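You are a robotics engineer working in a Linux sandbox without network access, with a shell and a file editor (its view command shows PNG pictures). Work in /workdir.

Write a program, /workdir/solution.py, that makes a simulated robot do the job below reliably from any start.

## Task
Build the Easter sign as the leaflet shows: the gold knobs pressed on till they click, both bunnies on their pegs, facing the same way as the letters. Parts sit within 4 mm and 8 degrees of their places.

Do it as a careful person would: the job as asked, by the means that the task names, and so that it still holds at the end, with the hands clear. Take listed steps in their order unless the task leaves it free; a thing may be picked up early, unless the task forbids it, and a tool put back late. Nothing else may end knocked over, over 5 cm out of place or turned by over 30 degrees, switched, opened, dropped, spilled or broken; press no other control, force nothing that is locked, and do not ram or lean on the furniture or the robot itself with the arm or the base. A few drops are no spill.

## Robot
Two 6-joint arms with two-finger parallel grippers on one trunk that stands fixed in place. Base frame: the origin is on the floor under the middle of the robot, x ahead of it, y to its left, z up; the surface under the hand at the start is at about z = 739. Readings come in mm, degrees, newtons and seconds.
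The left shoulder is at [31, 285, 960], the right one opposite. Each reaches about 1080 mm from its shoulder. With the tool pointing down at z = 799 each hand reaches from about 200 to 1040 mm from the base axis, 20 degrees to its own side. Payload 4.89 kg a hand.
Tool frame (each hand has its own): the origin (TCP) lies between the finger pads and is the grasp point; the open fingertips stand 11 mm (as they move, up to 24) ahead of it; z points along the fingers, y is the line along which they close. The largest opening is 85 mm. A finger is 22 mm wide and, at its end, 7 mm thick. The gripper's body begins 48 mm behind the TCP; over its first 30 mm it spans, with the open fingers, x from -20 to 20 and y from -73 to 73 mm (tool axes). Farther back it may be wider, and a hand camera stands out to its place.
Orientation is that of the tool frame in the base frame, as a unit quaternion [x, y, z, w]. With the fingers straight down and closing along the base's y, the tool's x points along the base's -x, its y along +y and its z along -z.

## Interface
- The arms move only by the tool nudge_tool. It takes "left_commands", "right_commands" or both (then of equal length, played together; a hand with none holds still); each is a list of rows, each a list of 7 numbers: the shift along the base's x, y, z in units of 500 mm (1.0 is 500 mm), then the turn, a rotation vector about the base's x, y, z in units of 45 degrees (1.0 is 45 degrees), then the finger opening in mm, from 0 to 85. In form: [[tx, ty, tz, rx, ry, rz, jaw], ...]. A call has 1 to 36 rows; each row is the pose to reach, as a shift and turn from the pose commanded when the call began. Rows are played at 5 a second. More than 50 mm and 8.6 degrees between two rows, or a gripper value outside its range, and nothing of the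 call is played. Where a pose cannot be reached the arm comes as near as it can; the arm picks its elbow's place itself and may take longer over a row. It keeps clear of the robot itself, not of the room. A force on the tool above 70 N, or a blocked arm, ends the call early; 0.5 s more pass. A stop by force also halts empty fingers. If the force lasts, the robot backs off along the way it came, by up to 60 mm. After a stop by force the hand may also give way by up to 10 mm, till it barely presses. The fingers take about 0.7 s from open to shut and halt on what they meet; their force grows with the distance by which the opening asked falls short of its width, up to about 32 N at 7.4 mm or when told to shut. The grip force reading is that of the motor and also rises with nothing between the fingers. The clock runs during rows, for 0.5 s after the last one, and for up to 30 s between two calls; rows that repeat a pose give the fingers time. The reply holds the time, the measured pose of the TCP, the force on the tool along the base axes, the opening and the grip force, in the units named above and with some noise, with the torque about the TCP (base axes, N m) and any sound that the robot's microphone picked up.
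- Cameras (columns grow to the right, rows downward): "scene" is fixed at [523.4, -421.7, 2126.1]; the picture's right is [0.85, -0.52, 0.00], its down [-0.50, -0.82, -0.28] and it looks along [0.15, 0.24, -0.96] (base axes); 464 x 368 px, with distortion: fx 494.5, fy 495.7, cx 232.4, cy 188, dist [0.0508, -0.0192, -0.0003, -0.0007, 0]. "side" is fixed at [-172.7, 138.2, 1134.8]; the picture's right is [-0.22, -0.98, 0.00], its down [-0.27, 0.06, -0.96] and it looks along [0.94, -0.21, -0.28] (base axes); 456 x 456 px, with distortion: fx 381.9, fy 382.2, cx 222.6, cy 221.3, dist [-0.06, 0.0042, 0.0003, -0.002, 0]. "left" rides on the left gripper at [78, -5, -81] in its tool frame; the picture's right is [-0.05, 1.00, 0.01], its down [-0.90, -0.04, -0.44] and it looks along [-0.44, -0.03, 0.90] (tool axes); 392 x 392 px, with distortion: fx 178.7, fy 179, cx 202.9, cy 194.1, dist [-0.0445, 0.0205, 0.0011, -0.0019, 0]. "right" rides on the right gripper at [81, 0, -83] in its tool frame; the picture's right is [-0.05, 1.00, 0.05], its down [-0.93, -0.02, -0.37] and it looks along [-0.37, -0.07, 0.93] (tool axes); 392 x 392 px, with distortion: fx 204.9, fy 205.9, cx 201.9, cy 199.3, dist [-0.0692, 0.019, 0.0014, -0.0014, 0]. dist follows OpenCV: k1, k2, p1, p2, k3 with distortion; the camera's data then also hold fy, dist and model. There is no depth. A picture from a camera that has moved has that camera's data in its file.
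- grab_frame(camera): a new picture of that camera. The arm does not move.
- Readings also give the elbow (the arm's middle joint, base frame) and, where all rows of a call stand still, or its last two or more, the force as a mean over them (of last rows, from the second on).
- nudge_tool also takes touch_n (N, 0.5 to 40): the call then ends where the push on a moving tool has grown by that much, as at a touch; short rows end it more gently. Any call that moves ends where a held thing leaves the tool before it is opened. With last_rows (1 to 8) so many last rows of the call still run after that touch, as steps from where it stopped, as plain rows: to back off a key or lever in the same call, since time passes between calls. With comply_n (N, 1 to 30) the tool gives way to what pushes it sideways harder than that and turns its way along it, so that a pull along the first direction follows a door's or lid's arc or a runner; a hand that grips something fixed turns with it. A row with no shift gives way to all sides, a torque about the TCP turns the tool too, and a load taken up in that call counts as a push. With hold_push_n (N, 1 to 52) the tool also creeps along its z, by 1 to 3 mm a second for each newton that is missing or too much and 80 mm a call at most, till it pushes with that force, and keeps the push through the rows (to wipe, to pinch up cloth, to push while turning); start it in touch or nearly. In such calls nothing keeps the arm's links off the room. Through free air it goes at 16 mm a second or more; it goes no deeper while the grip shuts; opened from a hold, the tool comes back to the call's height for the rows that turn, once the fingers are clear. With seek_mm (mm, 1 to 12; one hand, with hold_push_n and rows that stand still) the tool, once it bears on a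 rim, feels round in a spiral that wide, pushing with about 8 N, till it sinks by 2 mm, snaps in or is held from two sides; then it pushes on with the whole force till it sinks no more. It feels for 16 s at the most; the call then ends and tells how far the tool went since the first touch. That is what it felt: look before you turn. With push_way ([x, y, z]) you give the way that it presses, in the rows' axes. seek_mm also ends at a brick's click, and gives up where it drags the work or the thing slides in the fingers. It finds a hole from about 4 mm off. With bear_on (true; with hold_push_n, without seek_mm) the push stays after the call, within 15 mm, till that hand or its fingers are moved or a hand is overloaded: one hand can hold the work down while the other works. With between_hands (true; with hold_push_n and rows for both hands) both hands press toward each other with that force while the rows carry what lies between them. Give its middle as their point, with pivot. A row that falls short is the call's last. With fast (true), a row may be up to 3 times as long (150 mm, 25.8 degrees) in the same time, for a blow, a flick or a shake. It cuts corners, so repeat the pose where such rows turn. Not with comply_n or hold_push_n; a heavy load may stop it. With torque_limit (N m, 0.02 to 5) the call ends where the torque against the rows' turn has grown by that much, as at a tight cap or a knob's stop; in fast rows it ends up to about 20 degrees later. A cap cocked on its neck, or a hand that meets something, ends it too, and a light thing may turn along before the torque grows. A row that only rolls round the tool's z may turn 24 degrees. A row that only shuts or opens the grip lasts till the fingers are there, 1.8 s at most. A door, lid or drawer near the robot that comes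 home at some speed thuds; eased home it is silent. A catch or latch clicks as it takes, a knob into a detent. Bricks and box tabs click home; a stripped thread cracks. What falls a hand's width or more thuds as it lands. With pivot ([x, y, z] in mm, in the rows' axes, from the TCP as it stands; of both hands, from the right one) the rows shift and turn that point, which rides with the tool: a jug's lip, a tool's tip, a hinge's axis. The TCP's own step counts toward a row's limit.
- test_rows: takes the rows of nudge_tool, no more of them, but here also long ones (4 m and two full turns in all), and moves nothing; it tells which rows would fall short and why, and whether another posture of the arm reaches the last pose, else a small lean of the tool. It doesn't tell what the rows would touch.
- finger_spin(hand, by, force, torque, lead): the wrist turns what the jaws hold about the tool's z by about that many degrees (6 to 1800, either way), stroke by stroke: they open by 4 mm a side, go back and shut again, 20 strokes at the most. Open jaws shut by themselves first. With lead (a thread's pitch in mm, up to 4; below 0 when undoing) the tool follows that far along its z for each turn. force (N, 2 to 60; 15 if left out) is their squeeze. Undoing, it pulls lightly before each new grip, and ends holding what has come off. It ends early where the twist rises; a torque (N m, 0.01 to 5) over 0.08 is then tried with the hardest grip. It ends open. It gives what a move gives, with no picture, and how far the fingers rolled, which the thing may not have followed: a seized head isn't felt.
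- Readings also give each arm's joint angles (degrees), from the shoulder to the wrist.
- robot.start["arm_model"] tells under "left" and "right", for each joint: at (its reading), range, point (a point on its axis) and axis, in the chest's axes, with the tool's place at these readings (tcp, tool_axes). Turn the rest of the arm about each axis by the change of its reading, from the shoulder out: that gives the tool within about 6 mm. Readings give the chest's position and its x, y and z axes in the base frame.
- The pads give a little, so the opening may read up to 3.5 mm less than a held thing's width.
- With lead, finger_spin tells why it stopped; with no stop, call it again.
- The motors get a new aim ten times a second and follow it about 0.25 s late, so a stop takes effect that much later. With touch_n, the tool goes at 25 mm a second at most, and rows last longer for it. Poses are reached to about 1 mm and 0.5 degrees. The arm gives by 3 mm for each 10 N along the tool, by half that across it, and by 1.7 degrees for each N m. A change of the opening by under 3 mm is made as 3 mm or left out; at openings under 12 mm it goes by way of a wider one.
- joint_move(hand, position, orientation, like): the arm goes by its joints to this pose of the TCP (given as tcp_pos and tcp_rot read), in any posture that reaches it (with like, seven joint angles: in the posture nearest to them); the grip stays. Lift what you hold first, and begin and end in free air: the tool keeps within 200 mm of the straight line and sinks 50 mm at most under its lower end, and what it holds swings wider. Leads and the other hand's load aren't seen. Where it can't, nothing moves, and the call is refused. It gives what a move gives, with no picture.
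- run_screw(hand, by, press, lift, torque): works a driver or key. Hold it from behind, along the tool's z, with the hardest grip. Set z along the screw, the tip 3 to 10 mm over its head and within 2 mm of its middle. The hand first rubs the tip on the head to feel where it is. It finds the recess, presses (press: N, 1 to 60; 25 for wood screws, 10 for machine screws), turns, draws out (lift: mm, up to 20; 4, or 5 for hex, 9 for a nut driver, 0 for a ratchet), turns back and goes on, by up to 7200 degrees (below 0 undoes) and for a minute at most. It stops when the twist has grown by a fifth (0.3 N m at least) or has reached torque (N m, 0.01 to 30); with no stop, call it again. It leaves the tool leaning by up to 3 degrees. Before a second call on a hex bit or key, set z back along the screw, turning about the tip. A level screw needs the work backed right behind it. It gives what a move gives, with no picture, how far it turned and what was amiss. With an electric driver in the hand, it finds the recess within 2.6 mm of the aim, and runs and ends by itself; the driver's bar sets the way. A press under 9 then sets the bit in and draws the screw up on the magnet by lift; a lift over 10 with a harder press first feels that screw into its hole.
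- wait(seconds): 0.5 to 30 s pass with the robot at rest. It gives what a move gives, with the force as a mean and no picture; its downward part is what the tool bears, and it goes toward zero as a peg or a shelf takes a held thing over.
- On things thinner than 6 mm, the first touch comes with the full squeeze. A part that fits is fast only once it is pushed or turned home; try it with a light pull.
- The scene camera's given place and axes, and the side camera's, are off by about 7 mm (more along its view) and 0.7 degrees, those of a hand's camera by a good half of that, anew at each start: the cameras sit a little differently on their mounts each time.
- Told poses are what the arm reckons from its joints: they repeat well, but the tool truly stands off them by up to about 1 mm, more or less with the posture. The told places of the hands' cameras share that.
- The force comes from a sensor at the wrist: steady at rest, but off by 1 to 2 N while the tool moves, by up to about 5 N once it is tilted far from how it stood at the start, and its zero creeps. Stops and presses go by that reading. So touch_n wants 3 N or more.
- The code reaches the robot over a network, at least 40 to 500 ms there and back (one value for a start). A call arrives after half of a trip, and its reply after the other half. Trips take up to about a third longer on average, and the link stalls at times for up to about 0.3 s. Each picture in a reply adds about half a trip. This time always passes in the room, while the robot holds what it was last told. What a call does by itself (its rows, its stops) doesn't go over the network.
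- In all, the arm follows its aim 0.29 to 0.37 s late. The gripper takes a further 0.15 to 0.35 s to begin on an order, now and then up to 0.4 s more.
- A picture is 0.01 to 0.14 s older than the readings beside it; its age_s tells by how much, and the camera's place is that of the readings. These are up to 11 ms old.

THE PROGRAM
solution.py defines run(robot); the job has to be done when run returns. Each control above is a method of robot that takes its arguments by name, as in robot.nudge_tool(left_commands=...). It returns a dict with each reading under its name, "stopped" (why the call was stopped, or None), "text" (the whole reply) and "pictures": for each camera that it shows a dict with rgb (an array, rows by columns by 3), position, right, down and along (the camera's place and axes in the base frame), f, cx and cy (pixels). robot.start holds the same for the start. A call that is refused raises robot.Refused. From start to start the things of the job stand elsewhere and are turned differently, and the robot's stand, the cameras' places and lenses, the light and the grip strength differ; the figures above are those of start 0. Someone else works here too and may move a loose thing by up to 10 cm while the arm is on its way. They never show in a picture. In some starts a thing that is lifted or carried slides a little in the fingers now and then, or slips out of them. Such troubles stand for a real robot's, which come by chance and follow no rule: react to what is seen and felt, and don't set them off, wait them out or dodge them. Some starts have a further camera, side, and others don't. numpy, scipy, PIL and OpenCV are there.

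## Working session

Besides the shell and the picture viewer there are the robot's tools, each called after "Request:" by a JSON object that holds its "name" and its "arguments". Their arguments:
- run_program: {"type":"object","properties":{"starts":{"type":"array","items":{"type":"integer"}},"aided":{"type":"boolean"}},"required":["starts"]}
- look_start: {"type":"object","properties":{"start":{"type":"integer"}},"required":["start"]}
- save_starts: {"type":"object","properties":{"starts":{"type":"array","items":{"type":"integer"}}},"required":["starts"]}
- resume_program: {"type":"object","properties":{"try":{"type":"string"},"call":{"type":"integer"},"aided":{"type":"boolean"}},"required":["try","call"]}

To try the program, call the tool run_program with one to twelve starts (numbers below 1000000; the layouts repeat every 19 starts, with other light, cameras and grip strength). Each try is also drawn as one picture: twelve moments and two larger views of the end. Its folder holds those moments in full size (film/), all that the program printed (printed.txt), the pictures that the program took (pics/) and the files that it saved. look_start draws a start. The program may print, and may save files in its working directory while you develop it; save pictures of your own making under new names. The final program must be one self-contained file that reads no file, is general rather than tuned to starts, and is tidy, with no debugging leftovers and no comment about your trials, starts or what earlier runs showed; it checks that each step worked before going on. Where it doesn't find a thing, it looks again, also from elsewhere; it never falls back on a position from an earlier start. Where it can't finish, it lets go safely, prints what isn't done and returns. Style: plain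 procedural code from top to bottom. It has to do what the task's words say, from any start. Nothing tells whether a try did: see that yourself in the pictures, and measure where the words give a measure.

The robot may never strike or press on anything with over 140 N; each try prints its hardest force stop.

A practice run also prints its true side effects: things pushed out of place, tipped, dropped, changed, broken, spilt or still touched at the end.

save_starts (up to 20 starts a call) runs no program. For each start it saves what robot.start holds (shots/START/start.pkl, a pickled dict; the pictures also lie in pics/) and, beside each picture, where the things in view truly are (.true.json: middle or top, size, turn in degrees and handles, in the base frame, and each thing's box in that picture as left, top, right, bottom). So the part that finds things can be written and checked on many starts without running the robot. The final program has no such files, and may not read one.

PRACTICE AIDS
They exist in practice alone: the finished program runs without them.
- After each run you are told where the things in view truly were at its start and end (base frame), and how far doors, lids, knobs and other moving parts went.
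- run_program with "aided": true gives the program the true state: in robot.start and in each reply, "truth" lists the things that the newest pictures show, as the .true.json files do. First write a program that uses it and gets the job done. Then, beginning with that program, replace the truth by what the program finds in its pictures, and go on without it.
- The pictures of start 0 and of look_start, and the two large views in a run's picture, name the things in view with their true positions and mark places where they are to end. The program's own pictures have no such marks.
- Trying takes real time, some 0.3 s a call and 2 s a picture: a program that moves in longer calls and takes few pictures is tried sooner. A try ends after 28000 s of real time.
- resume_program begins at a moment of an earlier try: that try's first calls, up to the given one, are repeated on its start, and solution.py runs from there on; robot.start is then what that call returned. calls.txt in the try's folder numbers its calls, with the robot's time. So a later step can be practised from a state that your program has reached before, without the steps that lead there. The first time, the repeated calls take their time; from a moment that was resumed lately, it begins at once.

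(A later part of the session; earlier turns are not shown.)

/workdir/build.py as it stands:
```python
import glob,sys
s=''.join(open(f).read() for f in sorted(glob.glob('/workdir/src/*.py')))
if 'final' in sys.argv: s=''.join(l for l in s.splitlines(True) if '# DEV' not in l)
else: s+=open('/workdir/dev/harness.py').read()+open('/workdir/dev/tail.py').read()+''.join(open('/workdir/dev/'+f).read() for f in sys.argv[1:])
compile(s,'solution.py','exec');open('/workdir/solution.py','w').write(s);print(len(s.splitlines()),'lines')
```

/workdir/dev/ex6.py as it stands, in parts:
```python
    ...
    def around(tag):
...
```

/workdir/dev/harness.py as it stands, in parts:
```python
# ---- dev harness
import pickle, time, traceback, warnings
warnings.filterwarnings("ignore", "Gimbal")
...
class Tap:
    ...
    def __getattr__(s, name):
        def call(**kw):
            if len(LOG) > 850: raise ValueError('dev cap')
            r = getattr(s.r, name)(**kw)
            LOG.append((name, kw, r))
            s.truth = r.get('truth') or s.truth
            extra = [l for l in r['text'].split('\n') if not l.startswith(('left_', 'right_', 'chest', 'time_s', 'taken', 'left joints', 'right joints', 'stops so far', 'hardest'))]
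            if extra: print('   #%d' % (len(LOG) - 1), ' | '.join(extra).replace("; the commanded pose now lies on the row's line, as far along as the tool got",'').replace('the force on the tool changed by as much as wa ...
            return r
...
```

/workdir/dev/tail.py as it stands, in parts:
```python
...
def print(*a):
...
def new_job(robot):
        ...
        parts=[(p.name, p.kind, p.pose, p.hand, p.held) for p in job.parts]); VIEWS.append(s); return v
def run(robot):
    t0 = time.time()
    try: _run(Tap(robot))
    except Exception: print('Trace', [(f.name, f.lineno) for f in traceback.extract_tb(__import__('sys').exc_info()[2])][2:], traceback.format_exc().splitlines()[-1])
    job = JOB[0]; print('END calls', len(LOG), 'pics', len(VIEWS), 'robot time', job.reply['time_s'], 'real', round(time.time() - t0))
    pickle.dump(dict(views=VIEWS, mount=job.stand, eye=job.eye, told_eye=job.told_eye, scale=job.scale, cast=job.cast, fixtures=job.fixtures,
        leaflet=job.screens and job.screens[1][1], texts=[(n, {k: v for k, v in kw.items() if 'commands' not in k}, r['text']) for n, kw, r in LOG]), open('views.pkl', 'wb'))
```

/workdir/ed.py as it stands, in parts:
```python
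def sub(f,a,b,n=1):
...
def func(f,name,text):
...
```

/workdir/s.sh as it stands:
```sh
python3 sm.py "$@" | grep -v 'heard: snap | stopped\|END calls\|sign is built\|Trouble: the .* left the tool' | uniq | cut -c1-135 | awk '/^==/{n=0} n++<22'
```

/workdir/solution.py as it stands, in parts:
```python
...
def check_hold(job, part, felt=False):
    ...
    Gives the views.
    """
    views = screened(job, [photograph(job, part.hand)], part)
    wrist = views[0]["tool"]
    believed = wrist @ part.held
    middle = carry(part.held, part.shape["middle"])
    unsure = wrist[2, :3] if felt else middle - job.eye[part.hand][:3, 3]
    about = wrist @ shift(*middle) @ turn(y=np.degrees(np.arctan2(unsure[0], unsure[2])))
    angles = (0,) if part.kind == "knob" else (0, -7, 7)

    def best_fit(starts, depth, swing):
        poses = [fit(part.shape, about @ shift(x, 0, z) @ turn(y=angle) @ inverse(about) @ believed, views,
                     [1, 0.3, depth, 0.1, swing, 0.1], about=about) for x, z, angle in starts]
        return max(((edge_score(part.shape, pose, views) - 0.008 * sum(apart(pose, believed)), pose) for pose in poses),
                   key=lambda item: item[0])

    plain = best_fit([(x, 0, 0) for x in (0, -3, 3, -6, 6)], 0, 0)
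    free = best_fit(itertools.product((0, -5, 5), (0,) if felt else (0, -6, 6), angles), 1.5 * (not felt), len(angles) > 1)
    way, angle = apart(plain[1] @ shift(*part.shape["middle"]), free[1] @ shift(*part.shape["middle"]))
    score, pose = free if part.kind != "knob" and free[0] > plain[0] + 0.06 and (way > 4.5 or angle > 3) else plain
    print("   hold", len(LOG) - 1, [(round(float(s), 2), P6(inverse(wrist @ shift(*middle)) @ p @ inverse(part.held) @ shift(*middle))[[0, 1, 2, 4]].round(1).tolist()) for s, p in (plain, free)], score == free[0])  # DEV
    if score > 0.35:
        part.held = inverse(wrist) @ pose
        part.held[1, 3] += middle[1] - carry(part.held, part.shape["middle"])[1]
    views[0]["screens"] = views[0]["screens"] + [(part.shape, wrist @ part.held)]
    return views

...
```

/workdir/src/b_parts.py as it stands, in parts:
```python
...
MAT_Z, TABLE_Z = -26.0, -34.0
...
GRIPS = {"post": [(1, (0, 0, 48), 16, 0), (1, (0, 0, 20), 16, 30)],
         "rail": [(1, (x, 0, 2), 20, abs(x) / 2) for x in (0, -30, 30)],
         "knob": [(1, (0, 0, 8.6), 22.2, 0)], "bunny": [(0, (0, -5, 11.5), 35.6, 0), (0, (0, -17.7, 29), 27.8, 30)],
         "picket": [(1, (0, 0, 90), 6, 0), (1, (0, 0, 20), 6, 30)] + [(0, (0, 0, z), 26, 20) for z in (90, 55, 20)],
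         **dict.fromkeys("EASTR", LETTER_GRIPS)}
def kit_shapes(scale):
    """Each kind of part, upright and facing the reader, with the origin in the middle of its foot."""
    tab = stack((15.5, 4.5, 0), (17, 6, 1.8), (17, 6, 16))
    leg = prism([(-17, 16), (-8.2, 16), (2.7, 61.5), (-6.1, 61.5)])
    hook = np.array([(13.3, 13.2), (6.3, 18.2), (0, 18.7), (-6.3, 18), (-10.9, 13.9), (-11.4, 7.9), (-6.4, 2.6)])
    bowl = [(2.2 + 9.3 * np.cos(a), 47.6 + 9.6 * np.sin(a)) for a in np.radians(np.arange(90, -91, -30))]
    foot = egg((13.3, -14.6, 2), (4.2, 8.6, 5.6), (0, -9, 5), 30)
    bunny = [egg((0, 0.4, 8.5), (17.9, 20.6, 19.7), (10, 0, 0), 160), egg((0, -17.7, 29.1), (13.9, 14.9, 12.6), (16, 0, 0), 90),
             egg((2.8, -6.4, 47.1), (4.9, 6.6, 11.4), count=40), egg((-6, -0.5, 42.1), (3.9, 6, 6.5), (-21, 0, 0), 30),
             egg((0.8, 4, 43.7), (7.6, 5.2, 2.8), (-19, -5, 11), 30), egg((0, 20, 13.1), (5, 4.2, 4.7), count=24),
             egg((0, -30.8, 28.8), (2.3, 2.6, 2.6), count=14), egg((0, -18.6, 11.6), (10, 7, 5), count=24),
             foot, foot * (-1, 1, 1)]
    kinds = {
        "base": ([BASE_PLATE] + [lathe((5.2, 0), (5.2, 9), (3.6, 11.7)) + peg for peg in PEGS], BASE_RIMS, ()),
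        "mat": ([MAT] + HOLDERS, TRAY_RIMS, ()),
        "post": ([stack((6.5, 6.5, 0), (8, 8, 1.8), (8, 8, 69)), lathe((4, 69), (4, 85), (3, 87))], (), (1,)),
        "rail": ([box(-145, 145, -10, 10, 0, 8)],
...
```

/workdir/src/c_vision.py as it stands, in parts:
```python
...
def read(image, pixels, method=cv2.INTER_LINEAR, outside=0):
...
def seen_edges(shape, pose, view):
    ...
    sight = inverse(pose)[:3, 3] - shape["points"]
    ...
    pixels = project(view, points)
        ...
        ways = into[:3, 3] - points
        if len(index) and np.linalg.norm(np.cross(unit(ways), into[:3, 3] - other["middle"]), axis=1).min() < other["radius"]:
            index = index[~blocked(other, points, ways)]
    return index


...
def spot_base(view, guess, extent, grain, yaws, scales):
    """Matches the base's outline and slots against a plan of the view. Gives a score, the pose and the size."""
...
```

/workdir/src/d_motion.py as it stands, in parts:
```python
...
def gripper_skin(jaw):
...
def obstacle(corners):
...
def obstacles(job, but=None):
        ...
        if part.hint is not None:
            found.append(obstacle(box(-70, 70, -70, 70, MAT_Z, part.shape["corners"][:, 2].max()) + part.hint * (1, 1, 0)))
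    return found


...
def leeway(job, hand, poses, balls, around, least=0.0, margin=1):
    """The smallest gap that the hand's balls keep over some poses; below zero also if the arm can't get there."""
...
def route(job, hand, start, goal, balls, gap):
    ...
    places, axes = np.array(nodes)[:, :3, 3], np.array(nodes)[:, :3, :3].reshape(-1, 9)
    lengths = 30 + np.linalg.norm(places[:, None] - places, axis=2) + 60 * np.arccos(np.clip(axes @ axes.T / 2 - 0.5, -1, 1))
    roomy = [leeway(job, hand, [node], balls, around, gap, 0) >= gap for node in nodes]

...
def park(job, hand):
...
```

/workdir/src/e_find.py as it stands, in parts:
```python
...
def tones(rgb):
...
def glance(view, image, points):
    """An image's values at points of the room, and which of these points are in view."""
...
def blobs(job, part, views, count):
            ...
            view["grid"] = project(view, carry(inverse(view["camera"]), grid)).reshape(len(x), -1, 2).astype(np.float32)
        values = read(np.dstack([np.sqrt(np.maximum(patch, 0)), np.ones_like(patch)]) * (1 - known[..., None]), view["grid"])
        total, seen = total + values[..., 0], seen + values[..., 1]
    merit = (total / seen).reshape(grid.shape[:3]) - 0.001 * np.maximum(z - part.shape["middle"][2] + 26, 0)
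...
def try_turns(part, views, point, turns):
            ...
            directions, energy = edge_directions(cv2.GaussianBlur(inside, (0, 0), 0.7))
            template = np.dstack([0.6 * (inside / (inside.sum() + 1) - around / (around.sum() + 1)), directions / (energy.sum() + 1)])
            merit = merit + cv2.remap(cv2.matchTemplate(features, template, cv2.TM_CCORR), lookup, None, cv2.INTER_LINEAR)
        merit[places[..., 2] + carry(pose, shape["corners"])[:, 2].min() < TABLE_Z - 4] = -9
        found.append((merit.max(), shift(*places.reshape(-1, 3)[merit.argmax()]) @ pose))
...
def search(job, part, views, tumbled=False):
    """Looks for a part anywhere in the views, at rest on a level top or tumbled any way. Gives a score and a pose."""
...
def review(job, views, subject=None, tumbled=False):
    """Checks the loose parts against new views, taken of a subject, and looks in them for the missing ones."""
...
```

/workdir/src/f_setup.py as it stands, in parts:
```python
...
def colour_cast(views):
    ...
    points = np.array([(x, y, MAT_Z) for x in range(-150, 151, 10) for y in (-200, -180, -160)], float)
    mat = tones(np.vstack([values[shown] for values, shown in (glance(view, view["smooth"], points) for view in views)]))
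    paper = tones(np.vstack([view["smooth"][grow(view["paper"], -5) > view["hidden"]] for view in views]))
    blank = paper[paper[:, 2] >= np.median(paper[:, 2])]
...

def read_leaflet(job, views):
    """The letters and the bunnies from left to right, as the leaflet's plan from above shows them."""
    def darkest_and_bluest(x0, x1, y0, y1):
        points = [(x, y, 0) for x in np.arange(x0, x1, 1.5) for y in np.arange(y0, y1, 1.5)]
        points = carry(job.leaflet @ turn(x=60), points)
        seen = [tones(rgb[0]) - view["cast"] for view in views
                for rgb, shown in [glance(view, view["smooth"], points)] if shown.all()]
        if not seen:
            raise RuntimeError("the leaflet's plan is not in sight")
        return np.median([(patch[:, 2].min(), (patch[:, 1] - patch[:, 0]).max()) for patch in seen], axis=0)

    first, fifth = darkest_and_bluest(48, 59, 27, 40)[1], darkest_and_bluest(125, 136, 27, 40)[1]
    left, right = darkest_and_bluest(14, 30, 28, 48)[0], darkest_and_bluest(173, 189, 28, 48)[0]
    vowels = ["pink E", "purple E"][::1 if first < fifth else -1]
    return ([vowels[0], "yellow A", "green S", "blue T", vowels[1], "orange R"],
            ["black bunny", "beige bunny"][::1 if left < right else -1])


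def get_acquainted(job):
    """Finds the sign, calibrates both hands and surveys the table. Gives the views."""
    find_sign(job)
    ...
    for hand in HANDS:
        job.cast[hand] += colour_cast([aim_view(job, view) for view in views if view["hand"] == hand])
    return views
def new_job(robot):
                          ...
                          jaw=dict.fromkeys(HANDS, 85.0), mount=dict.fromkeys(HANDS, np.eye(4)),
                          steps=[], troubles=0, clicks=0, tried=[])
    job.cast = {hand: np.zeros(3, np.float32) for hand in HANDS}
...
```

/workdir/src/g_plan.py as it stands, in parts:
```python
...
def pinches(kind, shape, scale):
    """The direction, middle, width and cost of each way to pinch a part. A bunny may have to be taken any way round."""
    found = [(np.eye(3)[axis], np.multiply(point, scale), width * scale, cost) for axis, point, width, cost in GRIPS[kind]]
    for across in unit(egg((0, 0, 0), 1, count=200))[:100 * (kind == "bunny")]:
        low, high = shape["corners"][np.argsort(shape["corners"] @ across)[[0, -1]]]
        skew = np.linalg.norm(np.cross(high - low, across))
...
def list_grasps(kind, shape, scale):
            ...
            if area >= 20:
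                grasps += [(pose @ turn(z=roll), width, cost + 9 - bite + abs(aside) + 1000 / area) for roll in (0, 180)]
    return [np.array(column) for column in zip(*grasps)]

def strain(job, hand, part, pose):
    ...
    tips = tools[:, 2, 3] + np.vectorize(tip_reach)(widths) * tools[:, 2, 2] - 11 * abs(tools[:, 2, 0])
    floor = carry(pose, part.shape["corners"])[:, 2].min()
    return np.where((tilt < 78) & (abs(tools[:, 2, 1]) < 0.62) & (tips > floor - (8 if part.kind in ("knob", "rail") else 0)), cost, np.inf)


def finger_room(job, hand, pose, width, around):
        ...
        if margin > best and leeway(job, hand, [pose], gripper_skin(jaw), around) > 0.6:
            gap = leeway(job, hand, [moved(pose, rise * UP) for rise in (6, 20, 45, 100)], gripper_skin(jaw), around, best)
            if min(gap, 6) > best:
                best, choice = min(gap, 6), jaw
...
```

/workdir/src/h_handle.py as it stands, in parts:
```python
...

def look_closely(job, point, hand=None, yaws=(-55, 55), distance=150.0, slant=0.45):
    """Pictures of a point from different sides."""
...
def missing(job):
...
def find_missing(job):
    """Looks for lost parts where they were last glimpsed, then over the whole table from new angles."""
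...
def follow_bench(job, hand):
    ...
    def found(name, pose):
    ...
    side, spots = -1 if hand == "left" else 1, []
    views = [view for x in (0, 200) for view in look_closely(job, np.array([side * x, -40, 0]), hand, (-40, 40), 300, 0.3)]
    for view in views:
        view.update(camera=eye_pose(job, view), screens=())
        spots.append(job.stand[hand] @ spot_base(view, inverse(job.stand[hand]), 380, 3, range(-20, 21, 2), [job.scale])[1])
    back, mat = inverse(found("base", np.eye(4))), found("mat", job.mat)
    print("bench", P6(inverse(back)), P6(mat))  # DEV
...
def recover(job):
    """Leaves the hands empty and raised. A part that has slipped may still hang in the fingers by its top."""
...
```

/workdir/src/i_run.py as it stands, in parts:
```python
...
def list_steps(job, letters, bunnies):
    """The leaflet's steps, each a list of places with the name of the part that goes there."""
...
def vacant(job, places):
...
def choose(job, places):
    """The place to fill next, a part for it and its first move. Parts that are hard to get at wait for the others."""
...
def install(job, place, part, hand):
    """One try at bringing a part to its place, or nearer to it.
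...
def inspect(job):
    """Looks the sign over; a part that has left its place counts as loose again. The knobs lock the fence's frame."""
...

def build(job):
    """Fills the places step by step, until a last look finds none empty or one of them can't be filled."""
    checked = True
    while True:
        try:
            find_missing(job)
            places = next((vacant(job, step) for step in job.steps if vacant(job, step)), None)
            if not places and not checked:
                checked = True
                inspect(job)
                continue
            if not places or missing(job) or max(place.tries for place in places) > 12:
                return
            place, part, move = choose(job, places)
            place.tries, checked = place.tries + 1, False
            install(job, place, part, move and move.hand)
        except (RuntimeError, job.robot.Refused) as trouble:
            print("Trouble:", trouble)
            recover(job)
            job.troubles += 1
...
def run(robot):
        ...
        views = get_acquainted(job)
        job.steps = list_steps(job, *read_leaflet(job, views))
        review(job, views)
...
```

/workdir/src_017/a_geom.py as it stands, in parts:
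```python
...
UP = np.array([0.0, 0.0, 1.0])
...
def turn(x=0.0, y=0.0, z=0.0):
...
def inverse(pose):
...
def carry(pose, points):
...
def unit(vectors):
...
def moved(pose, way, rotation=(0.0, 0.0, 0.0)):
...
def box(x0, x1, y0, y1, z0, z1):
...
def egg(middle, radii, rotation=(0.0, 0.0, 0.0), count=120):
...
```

```bash
cd /workdir && cat dev/tail.py && cp -r src src_021 && cat > e2.py <<'EOF'
from ed import *
import re
sub('b_','''    bunny = [egg((0, 0.4, 8.5), (17.9, 20.6, 19.7), (10, 0, 0), 160), egg((0, -17.7, 29.1), (13.9, 14.9, 12.6), (16, 0, 0), 90),
''','''    bunny = [egg((0, 0.4, 8.5), (17.9, 20.6, 19.7), (10, 0, 0), 160),
             egg((0, -17.7, 29.1), (13.9, 14.9, 12.6), (16, 0, 0), 90),
''')
sub('c_','''        if len(index) and np.linalg.norm(np.cross(unit(ways), into[:3, 3] - other["middle"]), axis=1).min() < other["radius"]:
''','''        if (np.linalg.norm(np.cross(unit(ways), into[:3, 3] - other["middle"]), axis=1) < other["radius"]).any():
''')
sub('d_','''            found.append(obstacle(box(-70, 70, -70, 70, MAT_Z, part.shape["corners"][:, 2].max()) + part.hint * (1, 1, 0)))
''','''            height = part.shape["corners"][:, 2].max()
            found.append(obstacle(box(-70, 70, -70, 70, MAT_Z, height) + part.hint * (1, 1, 0)))
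''')
sub('d_','''    lengths = 30 + np.linalg.norm(places[:, None] - places, axis=2) + 60 * np.arccos(np.clip(axes @ axes.T / 2 - 0.5, -1, 1))
''','''    angles = np.arccos(np.clip(axes @ axes.T / 2 - 0.5, -1, 1))
    lengths = 30 + np.linalg.norm(places[:, None] - places, axis=2) + 60 * angles
''')
sub('e_','''        values = read(np.dstack([np.sqrt(np.maximum(patch, 0)), np.ones_like(patch)]) * (1 - known[..., None]), view["grid"])
''','''        values = read(np.dstack([np.sqrt(np.maximum(patch, 0)) * (1 - known), 1 - known]), view["grid"])
''')
sub('e_','''            template = np.dstack([0.6 * (inside / (inside.sum() + 1) - around / (around.sum() + 1)), directions / (energy.sum() + 1)])
            merit = merit + cv2.remap(cv2.matchTemplate(features, template, cv2.TM_CCORR), lookup, None, cv2.INTER_LINEAR)
''','''            contrast = inside / (inside.sum() + 1) - around / (around.sum() + 1)
            template = np.dstack([0.6 * contrast, directions / (energy.sum() + 1)])
            merit = merit + read(cv2.matchTemplate(features, template, cv2.TM_CCORR), lookup)
''')
sub('f_','''    mat = tones(np.vstack([values[shown] for values, shown in (glance(view, view["smooth"], points) for view in views)]))
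''','''    mat = tones(np.vstack([rgb[shown] for rgb, shown in (glance(view, view["smooth"], points) for view in views)]))
''')
sub('g_','''    found = [(np.eye(3)[axis], np.multiply(point, scale), width * scale, cost) for axis, point, width, cost in GRIPS[kind]]
''','''    found = [(np.eye(3)[axis], np.multiply(point, scale), width * scale, cost)
             for axis, point, width, cost in GRIPS[kind]]
''')
sub('g_','''                grasps += [(pose @ turn(z=roll), width, cost + 9 - bite + abs(aside) + 1000 / area) for roll in (0, 180)]
''','''                poorness = 9 - bite + abs(aside) + 1000 / area
                grasps += [(pose @ turn(z=roll), width, cost + poorness) for roll in (0, 180)]
''')
sub('g_','''    floor = carry(pose, part.shape["corners"])[:, 2].min()
    return np.where((tilt < 78) & (abs(tools[:, 2, 1]) < 0.62) & (tips > floor - (8 if part.kind in ("knob", "rail") else 0)), cost, np.inf)
''','''    floor = carry(pose, part.shape["corners"])[:, 2].min() - (8 if part.kind in ("knob", "rail") else 0)
    return np.where((tilt < 78) & (abs(tools[:, 2, 1]) < 0.62) & (tips > floor), cost, np.inf)
''')
sub('g_','''            gap = leeway(job, hand, [moved(pose, rise * UP) for rise in (6, 20, 45, 100)], gripper_skin(jaw), around, best)
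''','''            way_down = [moved(pose, height * UP) for height in (6, 20, 45, 100)]
            gap = leeway(job, hand, way_down, gripper_skin(jaw), around, best)
''')
sub('h_','''    views = [view for x in (0, 200) for view in look_closely(job, np.array([side * x, -40, 0]), hand, (-40, 40), 300, 0.3)]
''','''    views = [view for x in (0, 200)
             for view in look_closely(job, np.array([side * x, -40, 0]), hand, (-40, 40), 300, 0.3)]
''')
sub('h_','''        spots.append(job.stand[hand] @ spot_base(view, inverse(job.stand[hand]), 380, 3, range(-20, 21, 2), [job.scale])[1])
''','''        _, spot, _ = spot_base(view, inverse(job.stand[hand]), 380, 3, range(-20, 21, 2), [job.scale])
        spots.append(job.stand[hand] @ spot)
''')
# look_closely moves up to the looking section
s=open('src/h_handle.py').read()
m=re.search(r'^def look_closely\(.*?(?=^\n\n)',s,re.S|re.M)
func('h_','look_closely','')
open('src/d_motion.py','a').write('\n\n'+m[0])
func('f_','read_leaflet','''def read_leaflet(job, views):
    """The letters and the bunnies from left to right, as the leaflet's plan from above shows them."""
    def patches(some, points):
        return [tones(rgb[0]) - view["cast"] for view in some
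                for rgb, shown in [glance(view, view["smooth"], points)] if shown.all()]

    def darkest_and_bluest(x0, x1, y0, y1):
        points = [(x, y, 0) for x in np.arange(x0, x1, 1.5) for y in np.arange(y0, y1, 1.5)]
        points = carry(job.leaflet @ turn(x=60), points)
        seen = patches(views, points) or patches(look_closely(job, points[0], None, (-30, 0, 30), 220, 0.7), points)
        if not seen:
            raise RuntimeError("the leaflet's plan is not in sight")
        return np.median([(patch[:, 2].min(), (patch[:, 1] - patch[:, 0]).max()) for patch in seen], axis=0)

    first, fifth = darkest_and_bluest(48, 59, 27, 40)[1], darkest_and_bluest(125, 136, 27, 40)[1]
    left, right = darkest_and_bluest(14, 30, 28, 48)[0], darkest_and_bluest(173, 189, 28, 48)[0]
    vowels = ["pink E", "purple E"][::1 if first < fifth else -1]
    return ([vowels[0], "yellow A", "green S", "blue T", vowels[1], "orange R"],
            ["black bunny", "beige bunny"][::1 if left < right else -1])
''')
sub('f_','job.cast[hand] += colour_cast','job.cast[hand][:] = colour_cast')
func('i_','build','''def build(job):
    """Fills the places step by step, until a last look finds none empty or one of them can't be filled."""
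    if not job.steps:
        views = get_acquainted(job)
        job.steps = list_steps(job, *read_leaflet(job, views))
        review(job, views)
    while True:
        find_missing(job)
        places = next((vacant(job, step) for step in job.steps if vacant(job, step)), None)
        if not places and not job.inspected:
            job.inspected = True
            inspect(job)
        elif not places or missing(job) or max(place.tries for place in places) > 12:
            return
        else:
            place, part, move = choose(job, places)
            place.tries, job.inspected = place.tries + 1, False
            install(job, place, part, move and move.hand)
''')
func('i_','run','''def run(robot):
    job = new_job(robot)
    for _ in range(20):
        try:
            build(job)
            park(job, job.busy or "right")
            break
        except Exception as trouble:
            print("Trouble:", trouble)
            traceback.print_exc(file=sys.stdout) if type(trouble) is not RuntimeError else 0  # DEV
            recover(job)
    left = [place.name for step in job.steps for place in vacant(job, step)]
    print("The sign is built." if job.steps and not left else "Not done: " + (", ".join(left) or "the whole sign"))
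''')
sub('f_','steps=[], troubles=0, clicks=0','steps=[], inspected=False, clicks=0')
sub('./dev/harness.py',"raise ValueError('dev cap')","raise KeyboardInterrupt('dev cap')")
sub('./dev/harness.py',"import pickle, time,","import sys, pickle, time,")
EOF
python3 e2.py; awk 'length>120 && !/# DEV/ {print FILENAME": "FNR": "length}' src/*.py
```

```text
_run, _new_job, _photograph = run, new_job, photograph
JOB = []
import builtins
def print(*a):
    with open('log.txt', 'a') as f: builtins.print(*a, file=f)
    if str(a[0]).startswith(('END', 'Trace', 'Not done', 'Stopped', 'The sign')): builtins.print(*a)
def new_job(robot):
    JOB.append(_new_job(robot)); return JOB[0]
def photograph(job, hand):
    v = _photograph(job, hand); s = slim(v); s.update(call=len(LOG) - 1, tag='', truth=job.robot.truth,
        parts=[(p.name, p.kind, p.pose, p.hand, p.held) for p in job.parts]); VIEWS.append(s); return v
def run(robot):
    t0 = time.time()
    try: _run(Tap(robot))
    except Exception: print('Trace', [(f.name, f.lineno) for f in traceback.extract_tb(__import__('sys').exc_info()[2])][2:], traceback.format_exc().splitlines()[-1])
    job = JOB[0]; print('END calls', len(LOG), 'pics', len(VIEWS), 'robot time', job.reply['time_s'], 'real', round(time.time() - t0))
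    pickle.dump(dict(views=VIEWS, mount=job.stand, eye=job.eye, told_eye=job.told_eye, scale=job.scale, cast=job.cast, fixtures=job.fixtures,
        leaflet=job.screens and job.screens[1][1], texts=[(n, {k: v for k, v in kw.items() if 'commands' not in k}, r['text']) for n, kw, r in LOG]), open('views.pkl', 'wb'))
src/h_handle.py: 190: 123
```

```bash
cd /workdir && cat > e3.py <<'EOF'
from ed import *
func('i_','run','''def run(robot):
    job = new_job(robot)
    for troubles in range(22):
        try:
            recover(job)
            if troubles < 20:
                build(job)
            park(job, job.busy or "right")
            break
        except Exception as trouble:
            print("Trouble:", trouble)
            print("Trace", traceback.format_exc()) if type(trouble) is not RuntimeError else 0  # DEV
    left = [place.name for step in job.steps for place in vacant(job, step)]
    print("The sign is built." if job.steps and not left else "Not done: " + (", ".join(left) or "the whole sign"))
''')
sub('h_','''    free = best_fit(itertools.product((0, -5, 5), (0,) if felt else (0, -6, 6), angles), 1.5 * (not felt), len(angles) > 1)
''','''    free = best_fit(itertools.product((0, -5, 5), depths, angles), 1.5 * (not felt), len(angles) > 1)
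''')
sub('h_','''    angles = (0,) if part.kind == "knob" else (0, -7, 7)
''','''    depths, angles = (0,) if felt else (0, -6, 6), (0,) if part.kind == "knob" else (0, -7, 7)
''')
sub('./dev/tail.py','except Exception:','except BaseException:')
EOF
python3 e3.py; python3 build.py; export OMP_NUM_THREADS=1 OPENBLAS_NUM_THREADS=1; python3 -m pyflakes solution.py 2>&1 | head; time python3 t36.py 021_start58 | tail -5 | cut -c1-250
```

```text
1896 lines
python3.13: No module named pyflakes
021_start58 28 []
real	0m29.743s
user	0m27.732s
sys	0m0.633s
```

Request:
{"name": "run_program", "arguments": {"starts": [58,75,76,77,78,79,80,81], "aided": true}}

```text
start 58: the program ran to its end; ended at 1180 s after 523 calls; force stops 0; side effects: none; picture: runs/022_start58/film.png
truly, at the start (base frame, mm): fence post middle [716.0, 417.0, 798.0], turned 102.0 degrees; fence post middle [654.0, 404.0, 798.0], turned -169.0 degrees; fence rail middle [624.0, 56.0, 771.0], turned 106.0 degrees; fence picket middle [740.0, 337.0, 813.0], turned -78.0 degrees; fence picket middle [697.0, 328.0, 813.0], turned -78.0 degrees; fence picket middle [654.0, 319.0, 813.0], turned -78.0 degrees; fence picket middle [611.0, 310.0, 813.0], turned -78.0 degrees; fence picket middle [568.0, 302.0, 813.0], turned -78.0 degrees; pink letter middle [648.0, -314.0, 786.0], turned -61.0 degrees; yellow letter middle [873.0, -201.0, 786.0], turned 100.0 degrees; green letter middle [902.0, -148.0, 778.0], turned 152.0 degrees; blue letter middle [788.0, -264.0, 786.0], turned -80.0 degrees; purple letter middle [653.0, -225.0, 786.0], turned 21.0 degrees; orange letter middle [944.0, -222.0, 754.0], turned -78.0 degrees; black bunny middle [578.0, 418.0, 785.0], turned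 119.0 degrees; beige bunny middle [581.0, -91.0, 785.0], turned 6.0 degrees
truly, at the end (base frame, mm): fence post middle [747.0, 202.0, 810.0], turned 102.0 degrees; fence post middle [800.0, -50.0, 810.0], turned -168.0 degrees; fence rail middle [773.0, 76.0, 839.0], turned 102.0 degrees; fence picket middle [763.0, 120.0, 825.0], turned -78.0 degrees; fence picket middle [754.0, 164.0, 825.0], turned -78.0 degrees; fence picket middle [773.0, 76.0, 825.0], turned -78.0 degrees; fence picket middle [782.0, 32.0, 825.0], turned -78.0 degrees; fence picket middle [791.0, -12.0, 825.0], turned -78.0 degrees; pink letter middle [693.0, 163.0, 798.0], turned -78.0 degrees; yellow letter middle [702.0, 123.0, 798.0], turned -78.0 degrees; green letter middle [710.0, 83.0, 798.0], turned -78.0 degrees; blue letter middle [718.0, 43.0, 798.0], turned 102.0 degrees; purple letter middle [726.0, 4.0, 798.0], turned -78.0 degrees; orange letter middle [735.0, -36.0, 798.0], turned -78.0 degrees; black bunny middle [689.0, 227.0, 810.0], turned 12.0 degrees; beige bunny middle [756.0, -97.0, 810.0], turned 11.0 degrees
The sign is built.
END calls 524 pics 168 robot time 1179.6 real 982

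start 75: the program ran to its end; ended at 1354 s after 568 calls; force stops 0; side effects: none; picture: runs/022_start75/film.png
truly, at the start (base frame, mm): fence post middle [722.0, 433.0, 783.0], turned 104.0 degrees; fence post middle [659.0, 417.0, 783.0], turned 104.0 degrees; fence rail middle [641.0, 66.0, 756.0], turned 107.0 degrees; fence picket middle [749.0, 352.0, 799.0], turned -76.0 degrees; fence picket middle [705.0, 342.0, 799.0], turned -76.0 degrees; fence picket middle [662.0, 331.0, 799.0], turned -76.0 degrees; fence picket middle [618.0, 320.0, 799.0], turned -76.0 degrees; fence picket middle [574.0, 310.0, 799.0], turned -76.0 degrees; pink letter middle [709.0, -260.0, 771.0], turned 84.0 degrees; yellow letter middle [747.0, -280.0, 771.0], turned 104.0 degrees; green letter middle [920.0, -224.0, 771.0], turned -90.0 degrees; blue letter middle [946.0, -118.0, 738.0], turned -60.0 degrees; purple letter middle [665.0, -212.0, 771.0], turned -62.0 degrees; orange letter middle [943.0, -184.0, 763.0], turned -165.0 degrees; black bunny middle [508.0, 192.0, 769.0], turned 15.0 degrees; beige bunny middle [618.0, -51.0, 769.0], turned 118.0 degrees
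truly, at the end (base frame, mm): fence post middle [761.0, 214.0, 795.0], turned 104.0 degrees; fence post middle [824.0, -42.0, 795.0], turned 104.0 degrees; fence rail middle [792.0, 86.0, 825.0], turned 104.0 degrees; fence picket middle [781.0, 131.0, 811.0], turned -76.0 degrees; fence picket middle [771.0, 175.0, 811.0], turned -76.0 degrees; fence picket middle [792.0, 86.0, 811.0], turned -76.0 degrees; fence picket middle [803.0, 42.0, 811.0], turned -76.0 degrees; fence picket middle [814.0, -3.0, 811.0], turned -76.0 degrees; pink letter middle [707.0, 173.0, 783.0], turned -76.0 degrees; yellow letter middle [717.0, 132.0, 783.0], turned -76.0 degrees; green letter middle [727.0, 91.0, 783.0], turned -76.0 degrees; blue letter middle [737.0, 51.0, 783.0], turned -76.0 degrees; purple letter middle [747.0, 10.0, 783.0], turned -76.0 degrees; orange letter middle [757.0, -31.0, 783.0], turned -76.0 degrees; black bunny middle [700.0, 238.0, 795.0], turned 14.0 degrees; beige bunny middle [781.0, -92.0, 795.0], turned 14.0 degrees
The sign is built.
END calls 569 pics 185 robot time 1354.2 real 1077

start 76: the program ran to its end; ended at 1589 s after 607 calls; force stops 0; side effects: none; picture: runs/022_start76/film.png
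truly, at the start (base frame, mm): fence post middle [626.0, 306.0, 787.0], turned -61.0 degrees; fence post middle [576.0, 272.0, 787.0], turned 124.0 degrees; fence rail middle [682.0, -74.0, 761.0], turned 128.0 degrees; fence picket middle [676.0, 244.0, 801.0], turned -56.0 degrees; fence picket middle [641.0, 220.0, 801.0], turned -56.0 degrees; fence picket middle [607.0, 197.0, 801.0], turned -56.0 degrees; fence picket middle [572.0, 173.0, 801.0], turned -56.0 degrees; fence picket middle [537.0, 150.0, 801.0], turned -56.0 degrees; pink letter middle [1066.0, -254.0, 767.0], turned -64.0 degrees; yellow letter middle [800.0, -268.0, 775.0], turned 131.0 degrees; green letter middle [1037.0, -156.0, 767.0], turned -36.0 degrees; blue letter middle [1061.0, -200.0, 767.0], turned 117.0 degrees; purple letter middle [872.0, -356.0, 775.0], turned 66.0 degrees; orange letter middle [839.0, -250.0, 775.0], turned 125.0 degrees; black bunny middle [484.0, 219.0, 774.0], turned 147.0 degrees; beige bunny middle [695.0, -222.0, 774.0], turned 163.0 degrees
truly, at the end (base frame, mm): fence post middle [733.0, 126.0, 798.0], turned -146.0 degrees; fence post middle [871.0, -78.0, 798.0], turned 35.0 degrees; fence rail middle [801.0, 24.0, 825.0], turned 124.0 degrees; fence picket middle [753.0, 95.0, 812.0], turned -56.0 degrees; fence picket middle [777.0, 59.0, 812.0], turned -56.0 degrees; fence picket middle [801.0, 23.0, 812.0], turned -56.0 degrees; fence picket middle [825.0, -11.0, 812.0], turned -56.0 degrees; fence picket middle [850.0, -48.0, 812.0], turned -56.0 degrees; pink letter middle [698.0, 72.0, 786.0], turned -56.0 degrees; yellow letter middle [720.0, 40.0, 786.0], turned -56.0 degrees; green letter middle [743.0, 8.0, 786.0], turned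 -56.0 degrees; blue letter middle [764.0, -25.0, 786.0], turned 124.0 degrees; purple letter middle [786.0, -57.0, 786.0], turned -56.0 degrees; orange letter middle [808.0, -89.0, 786.0], turned -56.0 degrees; black bunny middle [672.0, 127.0, 798.0], turned 35.0 degrees; beige bunny middle [850.0, -135.0, 798.0], turned 34.0 degrees
The sign is built.
END calls 608 pics 195 robot time 1588.3 real 1298

start 77: the program ran to its end; ended at 1265 s after 535 calls; force stops 0; side effects: none; picture: runs/022_start77/film.png
truly, at the start (base frame, mm): fence post middle [716.0, 417.0, 798.0], turned 102.0 degrees; fence post middle [654.0, 404.0, 798.0], turned -169.0 degrees; fence rail middle [624.0, 56.0, 771.0], turned 106.0 degrees; fence picket middle [740.0, 337.0, 813.0], turned -78.0 degrees; fence picket middle [697.0, 328.0, 813.0], turned -78.0 degrees; fence picket middle [654.0, 319.0, 813.0], turned -78.0 degrees; fence picket middle [611.0, 310.0, 813.0], turned -78.0 degrees; fence picket middle [568.0, 302.0, 813.0], turned -78.0 degrees; pink letter middle [648.0, -314.0, 786.0], turned -61.0 degrees; yellow letter middle [873.0, -201.0, 786.0], turned 100.0 degrees; green letter middle [902.0, -148.0, 778.0], turned 152.0 degrees; blue letter middle [788.0, -264.0, 786.0], turned -80.0 degrees; purple letter middle [653.0, -225.0, 786.0], turned 21.0 degrees; orange letter middle [944.0, -222.0, 754.0], turned -78.0 degrees; black bunny middle [578.0, 418.0, 785.0], turned 119.0 degrees; beige bunny middle [581.0, -91.0, 785.0], turned 6.0 degrees
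truly, at the end (base frame, mm): fence post middle [747.0, 201.0, 810.0], turned 102.0 degrees; fence post middle [800.0, -50.0, 810.0], turned -169.0 degrees; fence rail middle [773.0, 75.0, 839.0], turned 102.0 degrees; fence picket middle [755.0, 163.0, 825.0], turned -78.0 degrees; fence picket middle [764.0, 120.0, 825.0], turned -78.0 degrees; fence picket middle [774.0, 76.0, 825.0], turned -78.0 degrees; fence picket middle [782.0, 31.0, 825.0], turned -78.0 degrees; fence picket middle [792.0, -12.0, 825.0], turned -78.0 degrees; pink letter middle [693.0, 163.0, 798.0], turned -78.0 degrees; yellow letter middle [701.0, 123.0, 798.0], turned -79.0 degrees; green letter middle [710.0, 84.0, 798.0], turned -78.0 degrees; blue letter middle [718.0, 43.0, 798.0], turned 102.0 degrees; purple letter middle [726.0, 4.0, 798.0], turned -78.0 degrees; orange letter middle [735.0, -36.0, 798.0], turned -78.0 degrees; black bunny middle [688.0, 226.0, 810.0], turned 12.0 degrees; beige bunny middle [757.0, -97.0, 810.0], turned 11.0 degrees
The sign is built.
END calls 536 pics 174 robot time 1265.3 real 1037

start 78: the program ran to its end; ended at 1312 s after 531 calls; force stops 0; side effects: none; picture: runs/022_start78/film.png
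truly, at the start (base frame, mm): fence post middle [800.0, 460.0, 794.0], turned 91.0 degrees; fence post middle [739.0, 455.0, 794.0], turned 96.0 degrees; fence rail middle [668.0, 126.0, 768.0], turned 102.0 degrees; fence picket middle [815.0, 381.0, 809.0], turned -84.0 degrees; fence picket middle [772.0, 377.0, 809.0], turned -84.0 degrees; fence picket middle [730.0, 373.0, 809.0], turned -84.0 degrees; fence picket middle [688.0, 369.0, 809.0], turned -84.0 degrees; fence picket middle [645.0, 365.0, 809.0], turned -84.0 degrees; pink letter middle [939.0, -204.0, 775.0], turned 134.0 degrees; yellow letter middle [692.0, -173.0, 782.0], turned 139.0 degrees; green letter middle [931.0, -153.0, 775.0], turned -58.0 degrees; blue letter middle [676.0, -235.0, 782.0], turned 98.0 degrees; purple letter middle [861.0, -124.0, 782.0], turned -84.0 degrees; orange letter middle [776.0, -247.0, 782.0], turned -8.0 degrees; black bunny middle [569.0, 380.0, 781.0], turned -47.0 degrees; beige bunny middle [697.0, -298.0, 776.0], turned 4.0 degrees
truly, at the end (base frame, mm): fence post middle [808.0, 249.0, 806.0], turned 95.0 degrees; fence post middle [832.0, 0.0, 806.0], turned 96.0 degrees; fence rail middle [819.0, 125.0, 834.0], turned 96.0 degrees; fence picket middle [815.0, 168.0, 820.0], turned 95.0 degrees; fence picket middle [811.0, 211.0, 820.0], turned 96.0 degrees; fence picket middle [819.0, 125.0, 820.0], turned 95.0 degrees; fence picket middle [823.0, 82.0, 820.0], turned 96.0 degrees; fence picket middle [827.0, 38.0, 820.0], turned -84.0 degrees; pink letter middle [751.0, 217.0, 794.0], turned -85.0 degrees; yellow letter middle [755.0, 178.0, 794.0], turned -84.0 degrees; green letter middle [759.0, 138.0, 794.0], turned -85.0 degrees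; blue letter middle [763.0, 99.0, 794.0], turned -85.0 degrees; purple letter middle [767.0, 59.0, 794.0], turned -85.0 degrees; orange letter middle [771.0, 20.0, 794.0], turned -84.0 degrees; black bunny middle [754.0, 279.0, 806.0], turned 6.0 degrees; beige bunny middle [785.0, -41.0, 806.0], turned 6.0 degrees
The sign is built.
END calls 532 pics 168 robot time 1311.4 real 1121

start 79: the program ran to its end; ended at 1068 s after 494 calls; force stops 0; side effects: none; picture: runs/022_start79/film.png
truly, at the start (base frame, mm): fence post middle [754.0, 334.0, 786.0], turned 8.0 degrees; fence post middle [694.0, 331.0, 786.0], turned -178.0 degrees; fence rail middle [620.0, -23.0, 760.0], turned 101.0 degrees; fence picket middle [764.0, 255.0, 800.0], turned -88.0 degrees; fence picket middle [722.0, 253.0, 800.0], turned -88.0 degrees; fence picket middle [681.0, 251.0, 800.0], turned -88.0 degrees; fence picket middle [639.0, 249.0, 800.0], turned -88.0 degrees; fence picket middle [597.0, 248.0, 800.0], turned -88.0 degrees; pink letter middle [609.0, -328.0, 774.0], turned 154.0 degrees; yellow letter middle [831.0, -296.0, 766.0], turned -85.0 degrees; green letter middle [865.0, -343.0, 766.0], turned -17.0 degrees; blue letter middle [783.0, -244.0, 774.0], turned 92.0 degrees; purple letter middle [647.0, -324.0, 774.0], turned 92.0 degrees; orange letter middle [713.0, -247.0, 774.0], turned 92.0 degrees; black bunny middle [520.0, 149.0, 772.0], turned 124.0 degrees; beige bunny middle [516.0, -176.0, 772.0], turned 167.0 degrees
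truly, at the end (base frame, mm): fence post middle [750.0, 126.0, 797.0], turned 2.0 degrees; fence post middle [760.0, -121.0, 797.0], turned -176.0 degrees; fence rail middle [755.0, 3.0, 824.0], turned 92.0 degrees; fence picket middle [753.0, 46.0, 811.0], turned -88.0 degrees; fence picket middle [752.0, 89.0, 811.0], turned -88.0 degrees; fence picket middle [755.0, 2.0, 811.0], turned -88.0 degrees; fence picket middle [757.0, -40.0, 811.0], turned -88.0 degrees; fence picket middle [759.0, -83.0, 811.0], turned -88.0 degrees; pink letter middle [693.0, 97.0, 785.0], turned -88.0 degrees; yellow letter middle [695.0, 58.0, 785.0], turned 92.0 degrees; green letter middle [697.0, 20.0, 785.0], turned -87.0 degrees; blue letter middle [698.0, -20.0, 785.0], turned 92.0 degrees; purple letter middle [700.0, -58.0, 785.0], turned -87.0 degrees; orange letter middle [702.0, -98.0, 785.0], turned -88.0 degrees; black bunny middle [699.0, 159.0, 797.0], turned 3.0 degrees; beige bunny middle [713.0, -158.0, 797.0], turned 3.0 degrees
The sign is built.
END calls 495 pics 158 robot time 1067.8 real 891

start 80: the program ran to its end; ended at 1153 s after 508 calls; force stops 0; side effects: none; picture: runs/022_start80/film.png
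truly, at the start (base frame, mm): fence post middle [640.0, 356.0, 799.0], turned 94.0 degrees; fence post middle [572.0, 381.0, 799.0], turned -167.0 degrees; fence rail middle [492.0, 14.0, 772.0], turned -84.0 degrees; fence picket middle [652.0, 274.0, 814.0], turned -86.0 degrees; fence picket middle [609.0, 271.0, 814.0], turned -86.0 degrees; fence picket middle [566.0, 269.0, 814.0], turned -86.0 degrees; fence picket middle [522.0, 266.0, 814.0], turned -86.0 degrees; fence picket middle [479.0, 263.0, 814.0], turned -86.0 degrees; pink letter middle [751.0, -230.0, 779.0], turned 130.0 degrees; yellow letter middle [569.0, -373.0, 787.0], turned -81.0 degrees; green letter middle [495.0, -246.0, 787.0], turned -43.0 degrees; blue letter middle [684.0, -242.0, 787.0], turned 94.0 degrees; purple letter middle [717.0, -367.0, 787.0], turned -119.0 degrees; orange letter middle [776.0, -260.0, 765.0], turned 39.0 degrees; black bunny middle [391.0, 239.0, 786.0], turned -179.0 degrees; beige bunny middle [390.0, 14.0, 786.0], turned -81.0 degrees
truly, at the end (base frame, mm): fence post middle [641.0, 140.0, 811.0], turned 94.0 degrees; fence post middle [658.0, -115.0, 811.0], turned -176.0 degrees; fence rail middle [649.0, 12.0, 839.0], turned -86.0 degrees; fence picket middle [646.0, 57.0, 826.0], turned -86.0 degrees; fence picket middle [643.0, 101.0, 826.0], turned -86.0 degrees; fence picket middle [649.0, 12.0, 826.0], turned -86.0 degrees; fence picket middle [652.0, -32.0, 826.0], turned -86.0 degrees; fence picket middle [655.0, -76.0, 826.0], turned -86.0 degrees; pink letter middle [583.0, 110.0, 798.0], turned -86.0 degrees; yellow letter middle [585.0, 69.0, 798.0], turned 94.0 degrees; green letter middle [588.0, 29.0, 798.0], turned -86.0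 degrees; blue letter middle [591.0, -12.0, 798.0], turned 94.0 degrees; purple letter middle [593.0, -52.0, 798.0], turned -86.0 degrees; orange letter middle [596.0, -93.0, 798.0], turned -86.0 degrees; black bunny middle [587.0, 173.0, 811.0], turned 4.0 degrees; beige bunny middle [609.0, -155.0, 811.0], turned 4.0 degrees
The sign is built.
END calls 509 pics 163 robot time 1152.6 real 972

start 81: the program ran to its end; ended at 1700 s after 751 calls; force stops 0; side effects: none; picture: runs/022_start81/film.png
truly, at the start (base frame, mm): fence post middle [748.0, 214.0, 785.0], turned 92.0 degrees; fence post middle [683.0, 218.0, 785.0], turned -99.0 degrees; fence rail middle [533.0, -117.0, 754.0], turned 80.0 degrees; fence picket middle [750.0, 129.0, 800.0], turned -94.0 degrees; fence picket middle [705.0, 132.0, 800.0], turned -94.0 degrees; fence picket middle [660.0, 134.0, 800.0], turned -94.0 degrees; fence picket middle [616.0, 137.0, 800.0], turned -94.0 degrees; fence picket middle [557.0, 131.0, 800.0], turned -105.0 degrees; pink letter middle [640.0, -399.0, 772.0], turned -95.0 degrees; yellow letter middle [810.0, -435.0, 740.0], turned 110.0 degrees; green letter middle [787.0, -406.0, 750.0], turned 170.0 degrees; blue letter middle [778.0, -501.0, 764.0], turned 106.0 degrees; purple letter middle [483.0, -497.0, 772.0], turned 48.0 degrees; orange letter middle [502.0, -441.0, 772.0], turned 131.0 degrees; black bunny middle [438.0, -424.0, 771.0], turned 101.0 degrees; beige bunny middle [474.0, 119.0, 771.0], turned 35.0 degrees
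truly, at the end (base frame, mm): fence post middle [721.0, -7.0, 797.0], turned 86.0 degrees; fence post middle [704.0, -270.0, 797.0], turned -94.0 degrees; fence rail middle [712.0, -139.0, 826.0], turned 86.0 degrees; fence picket middle [715.0, -93.0, 812.0], turned -93.0 degrees; fence picket middle [718.0, -48.0, 812.0], turned -94.0 degrees; fence picket middle [712.0, -139.0, 812.0], turned -94.0 degrees; fence picket middle [710.0, -185.0, 812.0], turned -94.0 degrees; fence picket middle [707.0, -231.0, 812.0], turned -94.0 degrees; pink letter middle [657.0, -30.0, 784.0], turned -93.0 degrees; yellow letter middle [655.0, -72.0, 784.0], turned -93.0 degrees; green letter middle [651.0, -113.0, 784.0], turned -94.0 degrees; blue letter middle [649.0, -156.0, 784.0], turned -94.0 degrees; purple letter middle [646.0, -197.0, 784.0], turned -93.0 degrees; orange letter middle [644.0, -240.0, 784.0], turned -94.0 degrees; black bunny middle [670.0, 34.0, 797.0], turned -3.0 degrees; beige bunny middle [649.0, -305.0, 797.0], turned -3.0 degrees
The sign is built.
END calls 752 pics 244 robot time 1700.3 real 1324
```

```bash
cd /workdir && sh s.sh 022_
```

```text
== 022_start58
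== 022_start75
  knob#143 still knob 1 0.15 [1. 0.]
  knob#143 gap 20.4 [-0.51 -0.17 0.44] [-0.27 -0.43 -0.21 0. -0.09 -0.18]
  knob#143 refit knob True 0.05 [5.2 0.]
  knob#143 search knob 0.74 [-6.45 -206.95 -25.84 0. 0. 0.] 159
  orange#415 #421 stopped in row 9 (right hand): the held thing left the tool
  orange#415 Trouble: the orange R has slipped
  orange#415 search orange R 0.74 [298.21 112.88 -34. -0.05 -0.03 -88.67] 431
== 022_start76
  orange#366 refit beige bunny False 0.23 [0.8 1.6]
  orange#366 search beige bunny 0.43 [335.65 61.2 -33.49 2.14 6.67 144.99] 389
  orange#366 search beige bunny 0.32 [341. 97.12 -28.78 -26.48 -10.97 -84.96] 395
  orange#366 search beige bunny 0.45 [170.89 44.16 -13.65 3.44 0.33 36.82] 401
  orange#366 search beige bunny 0.74 [140.29 -195.37 -21.66 1.29 -1.51 134.56] 437
== 022_start77
  knob#144 refit knob True 0.04 [6.6 0.]
  knob#144 search knob 0.9 [250.45 -208.47 -25.27 0. 0. 0.] 177
== 022_start78
== 022_start79
== 022_start80
  knob#144 => [1.95 -0.13 -2.45 0.01 -0.49 0.06] False
  picket#209 firm 3.8027147087855013
== 022_start81
  rail#131 refit knob True 0.04 [4.5 0.]
  rail#131 search knob 0.74 [104.22 -176.1 -25.89 0. 0. 0.] 159
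  knob#190 #196 stopped in row 12 (right hand): the held thing left the tool
  knob#190 Trouble: the knob has slipped
  knob#190 search knob 0.8 [185.32 -178.3 -22.91 0. 0. 0.] 211
  knob#220 refit knob True 0.05 [12.6 120.1]
  knob#220 search knob 0.59 [211.94 -222.86 -23.31 0. 0. 0.] 241
  knob#250 refit knob True 0.05 [10.8 138.5]
  knob#250 search knob 0.71 [-8.33 -214.54 -22.79 0. 0. 0.] 272
  knob#281 refit knob True 0.04 [11.4 120.]
  knob#281 search knob 0.69 [-3.2 -214.31 -22.78 0. 0. 0.] 302
  knob#311 refit knob True 0.04 [12.7 120.]
  knob#311 search knob 0.66 [-2.29 -215.82 -22.88 0. 0. 0.] 332
  picket#402 firm 2.521881691471904
  yellow#640 hold 648 [(0.7, [-0.2, 0.1, -0.2, 0.0]), (0.87, [1.0, 0.1, -0.6, 3.2])] True
```

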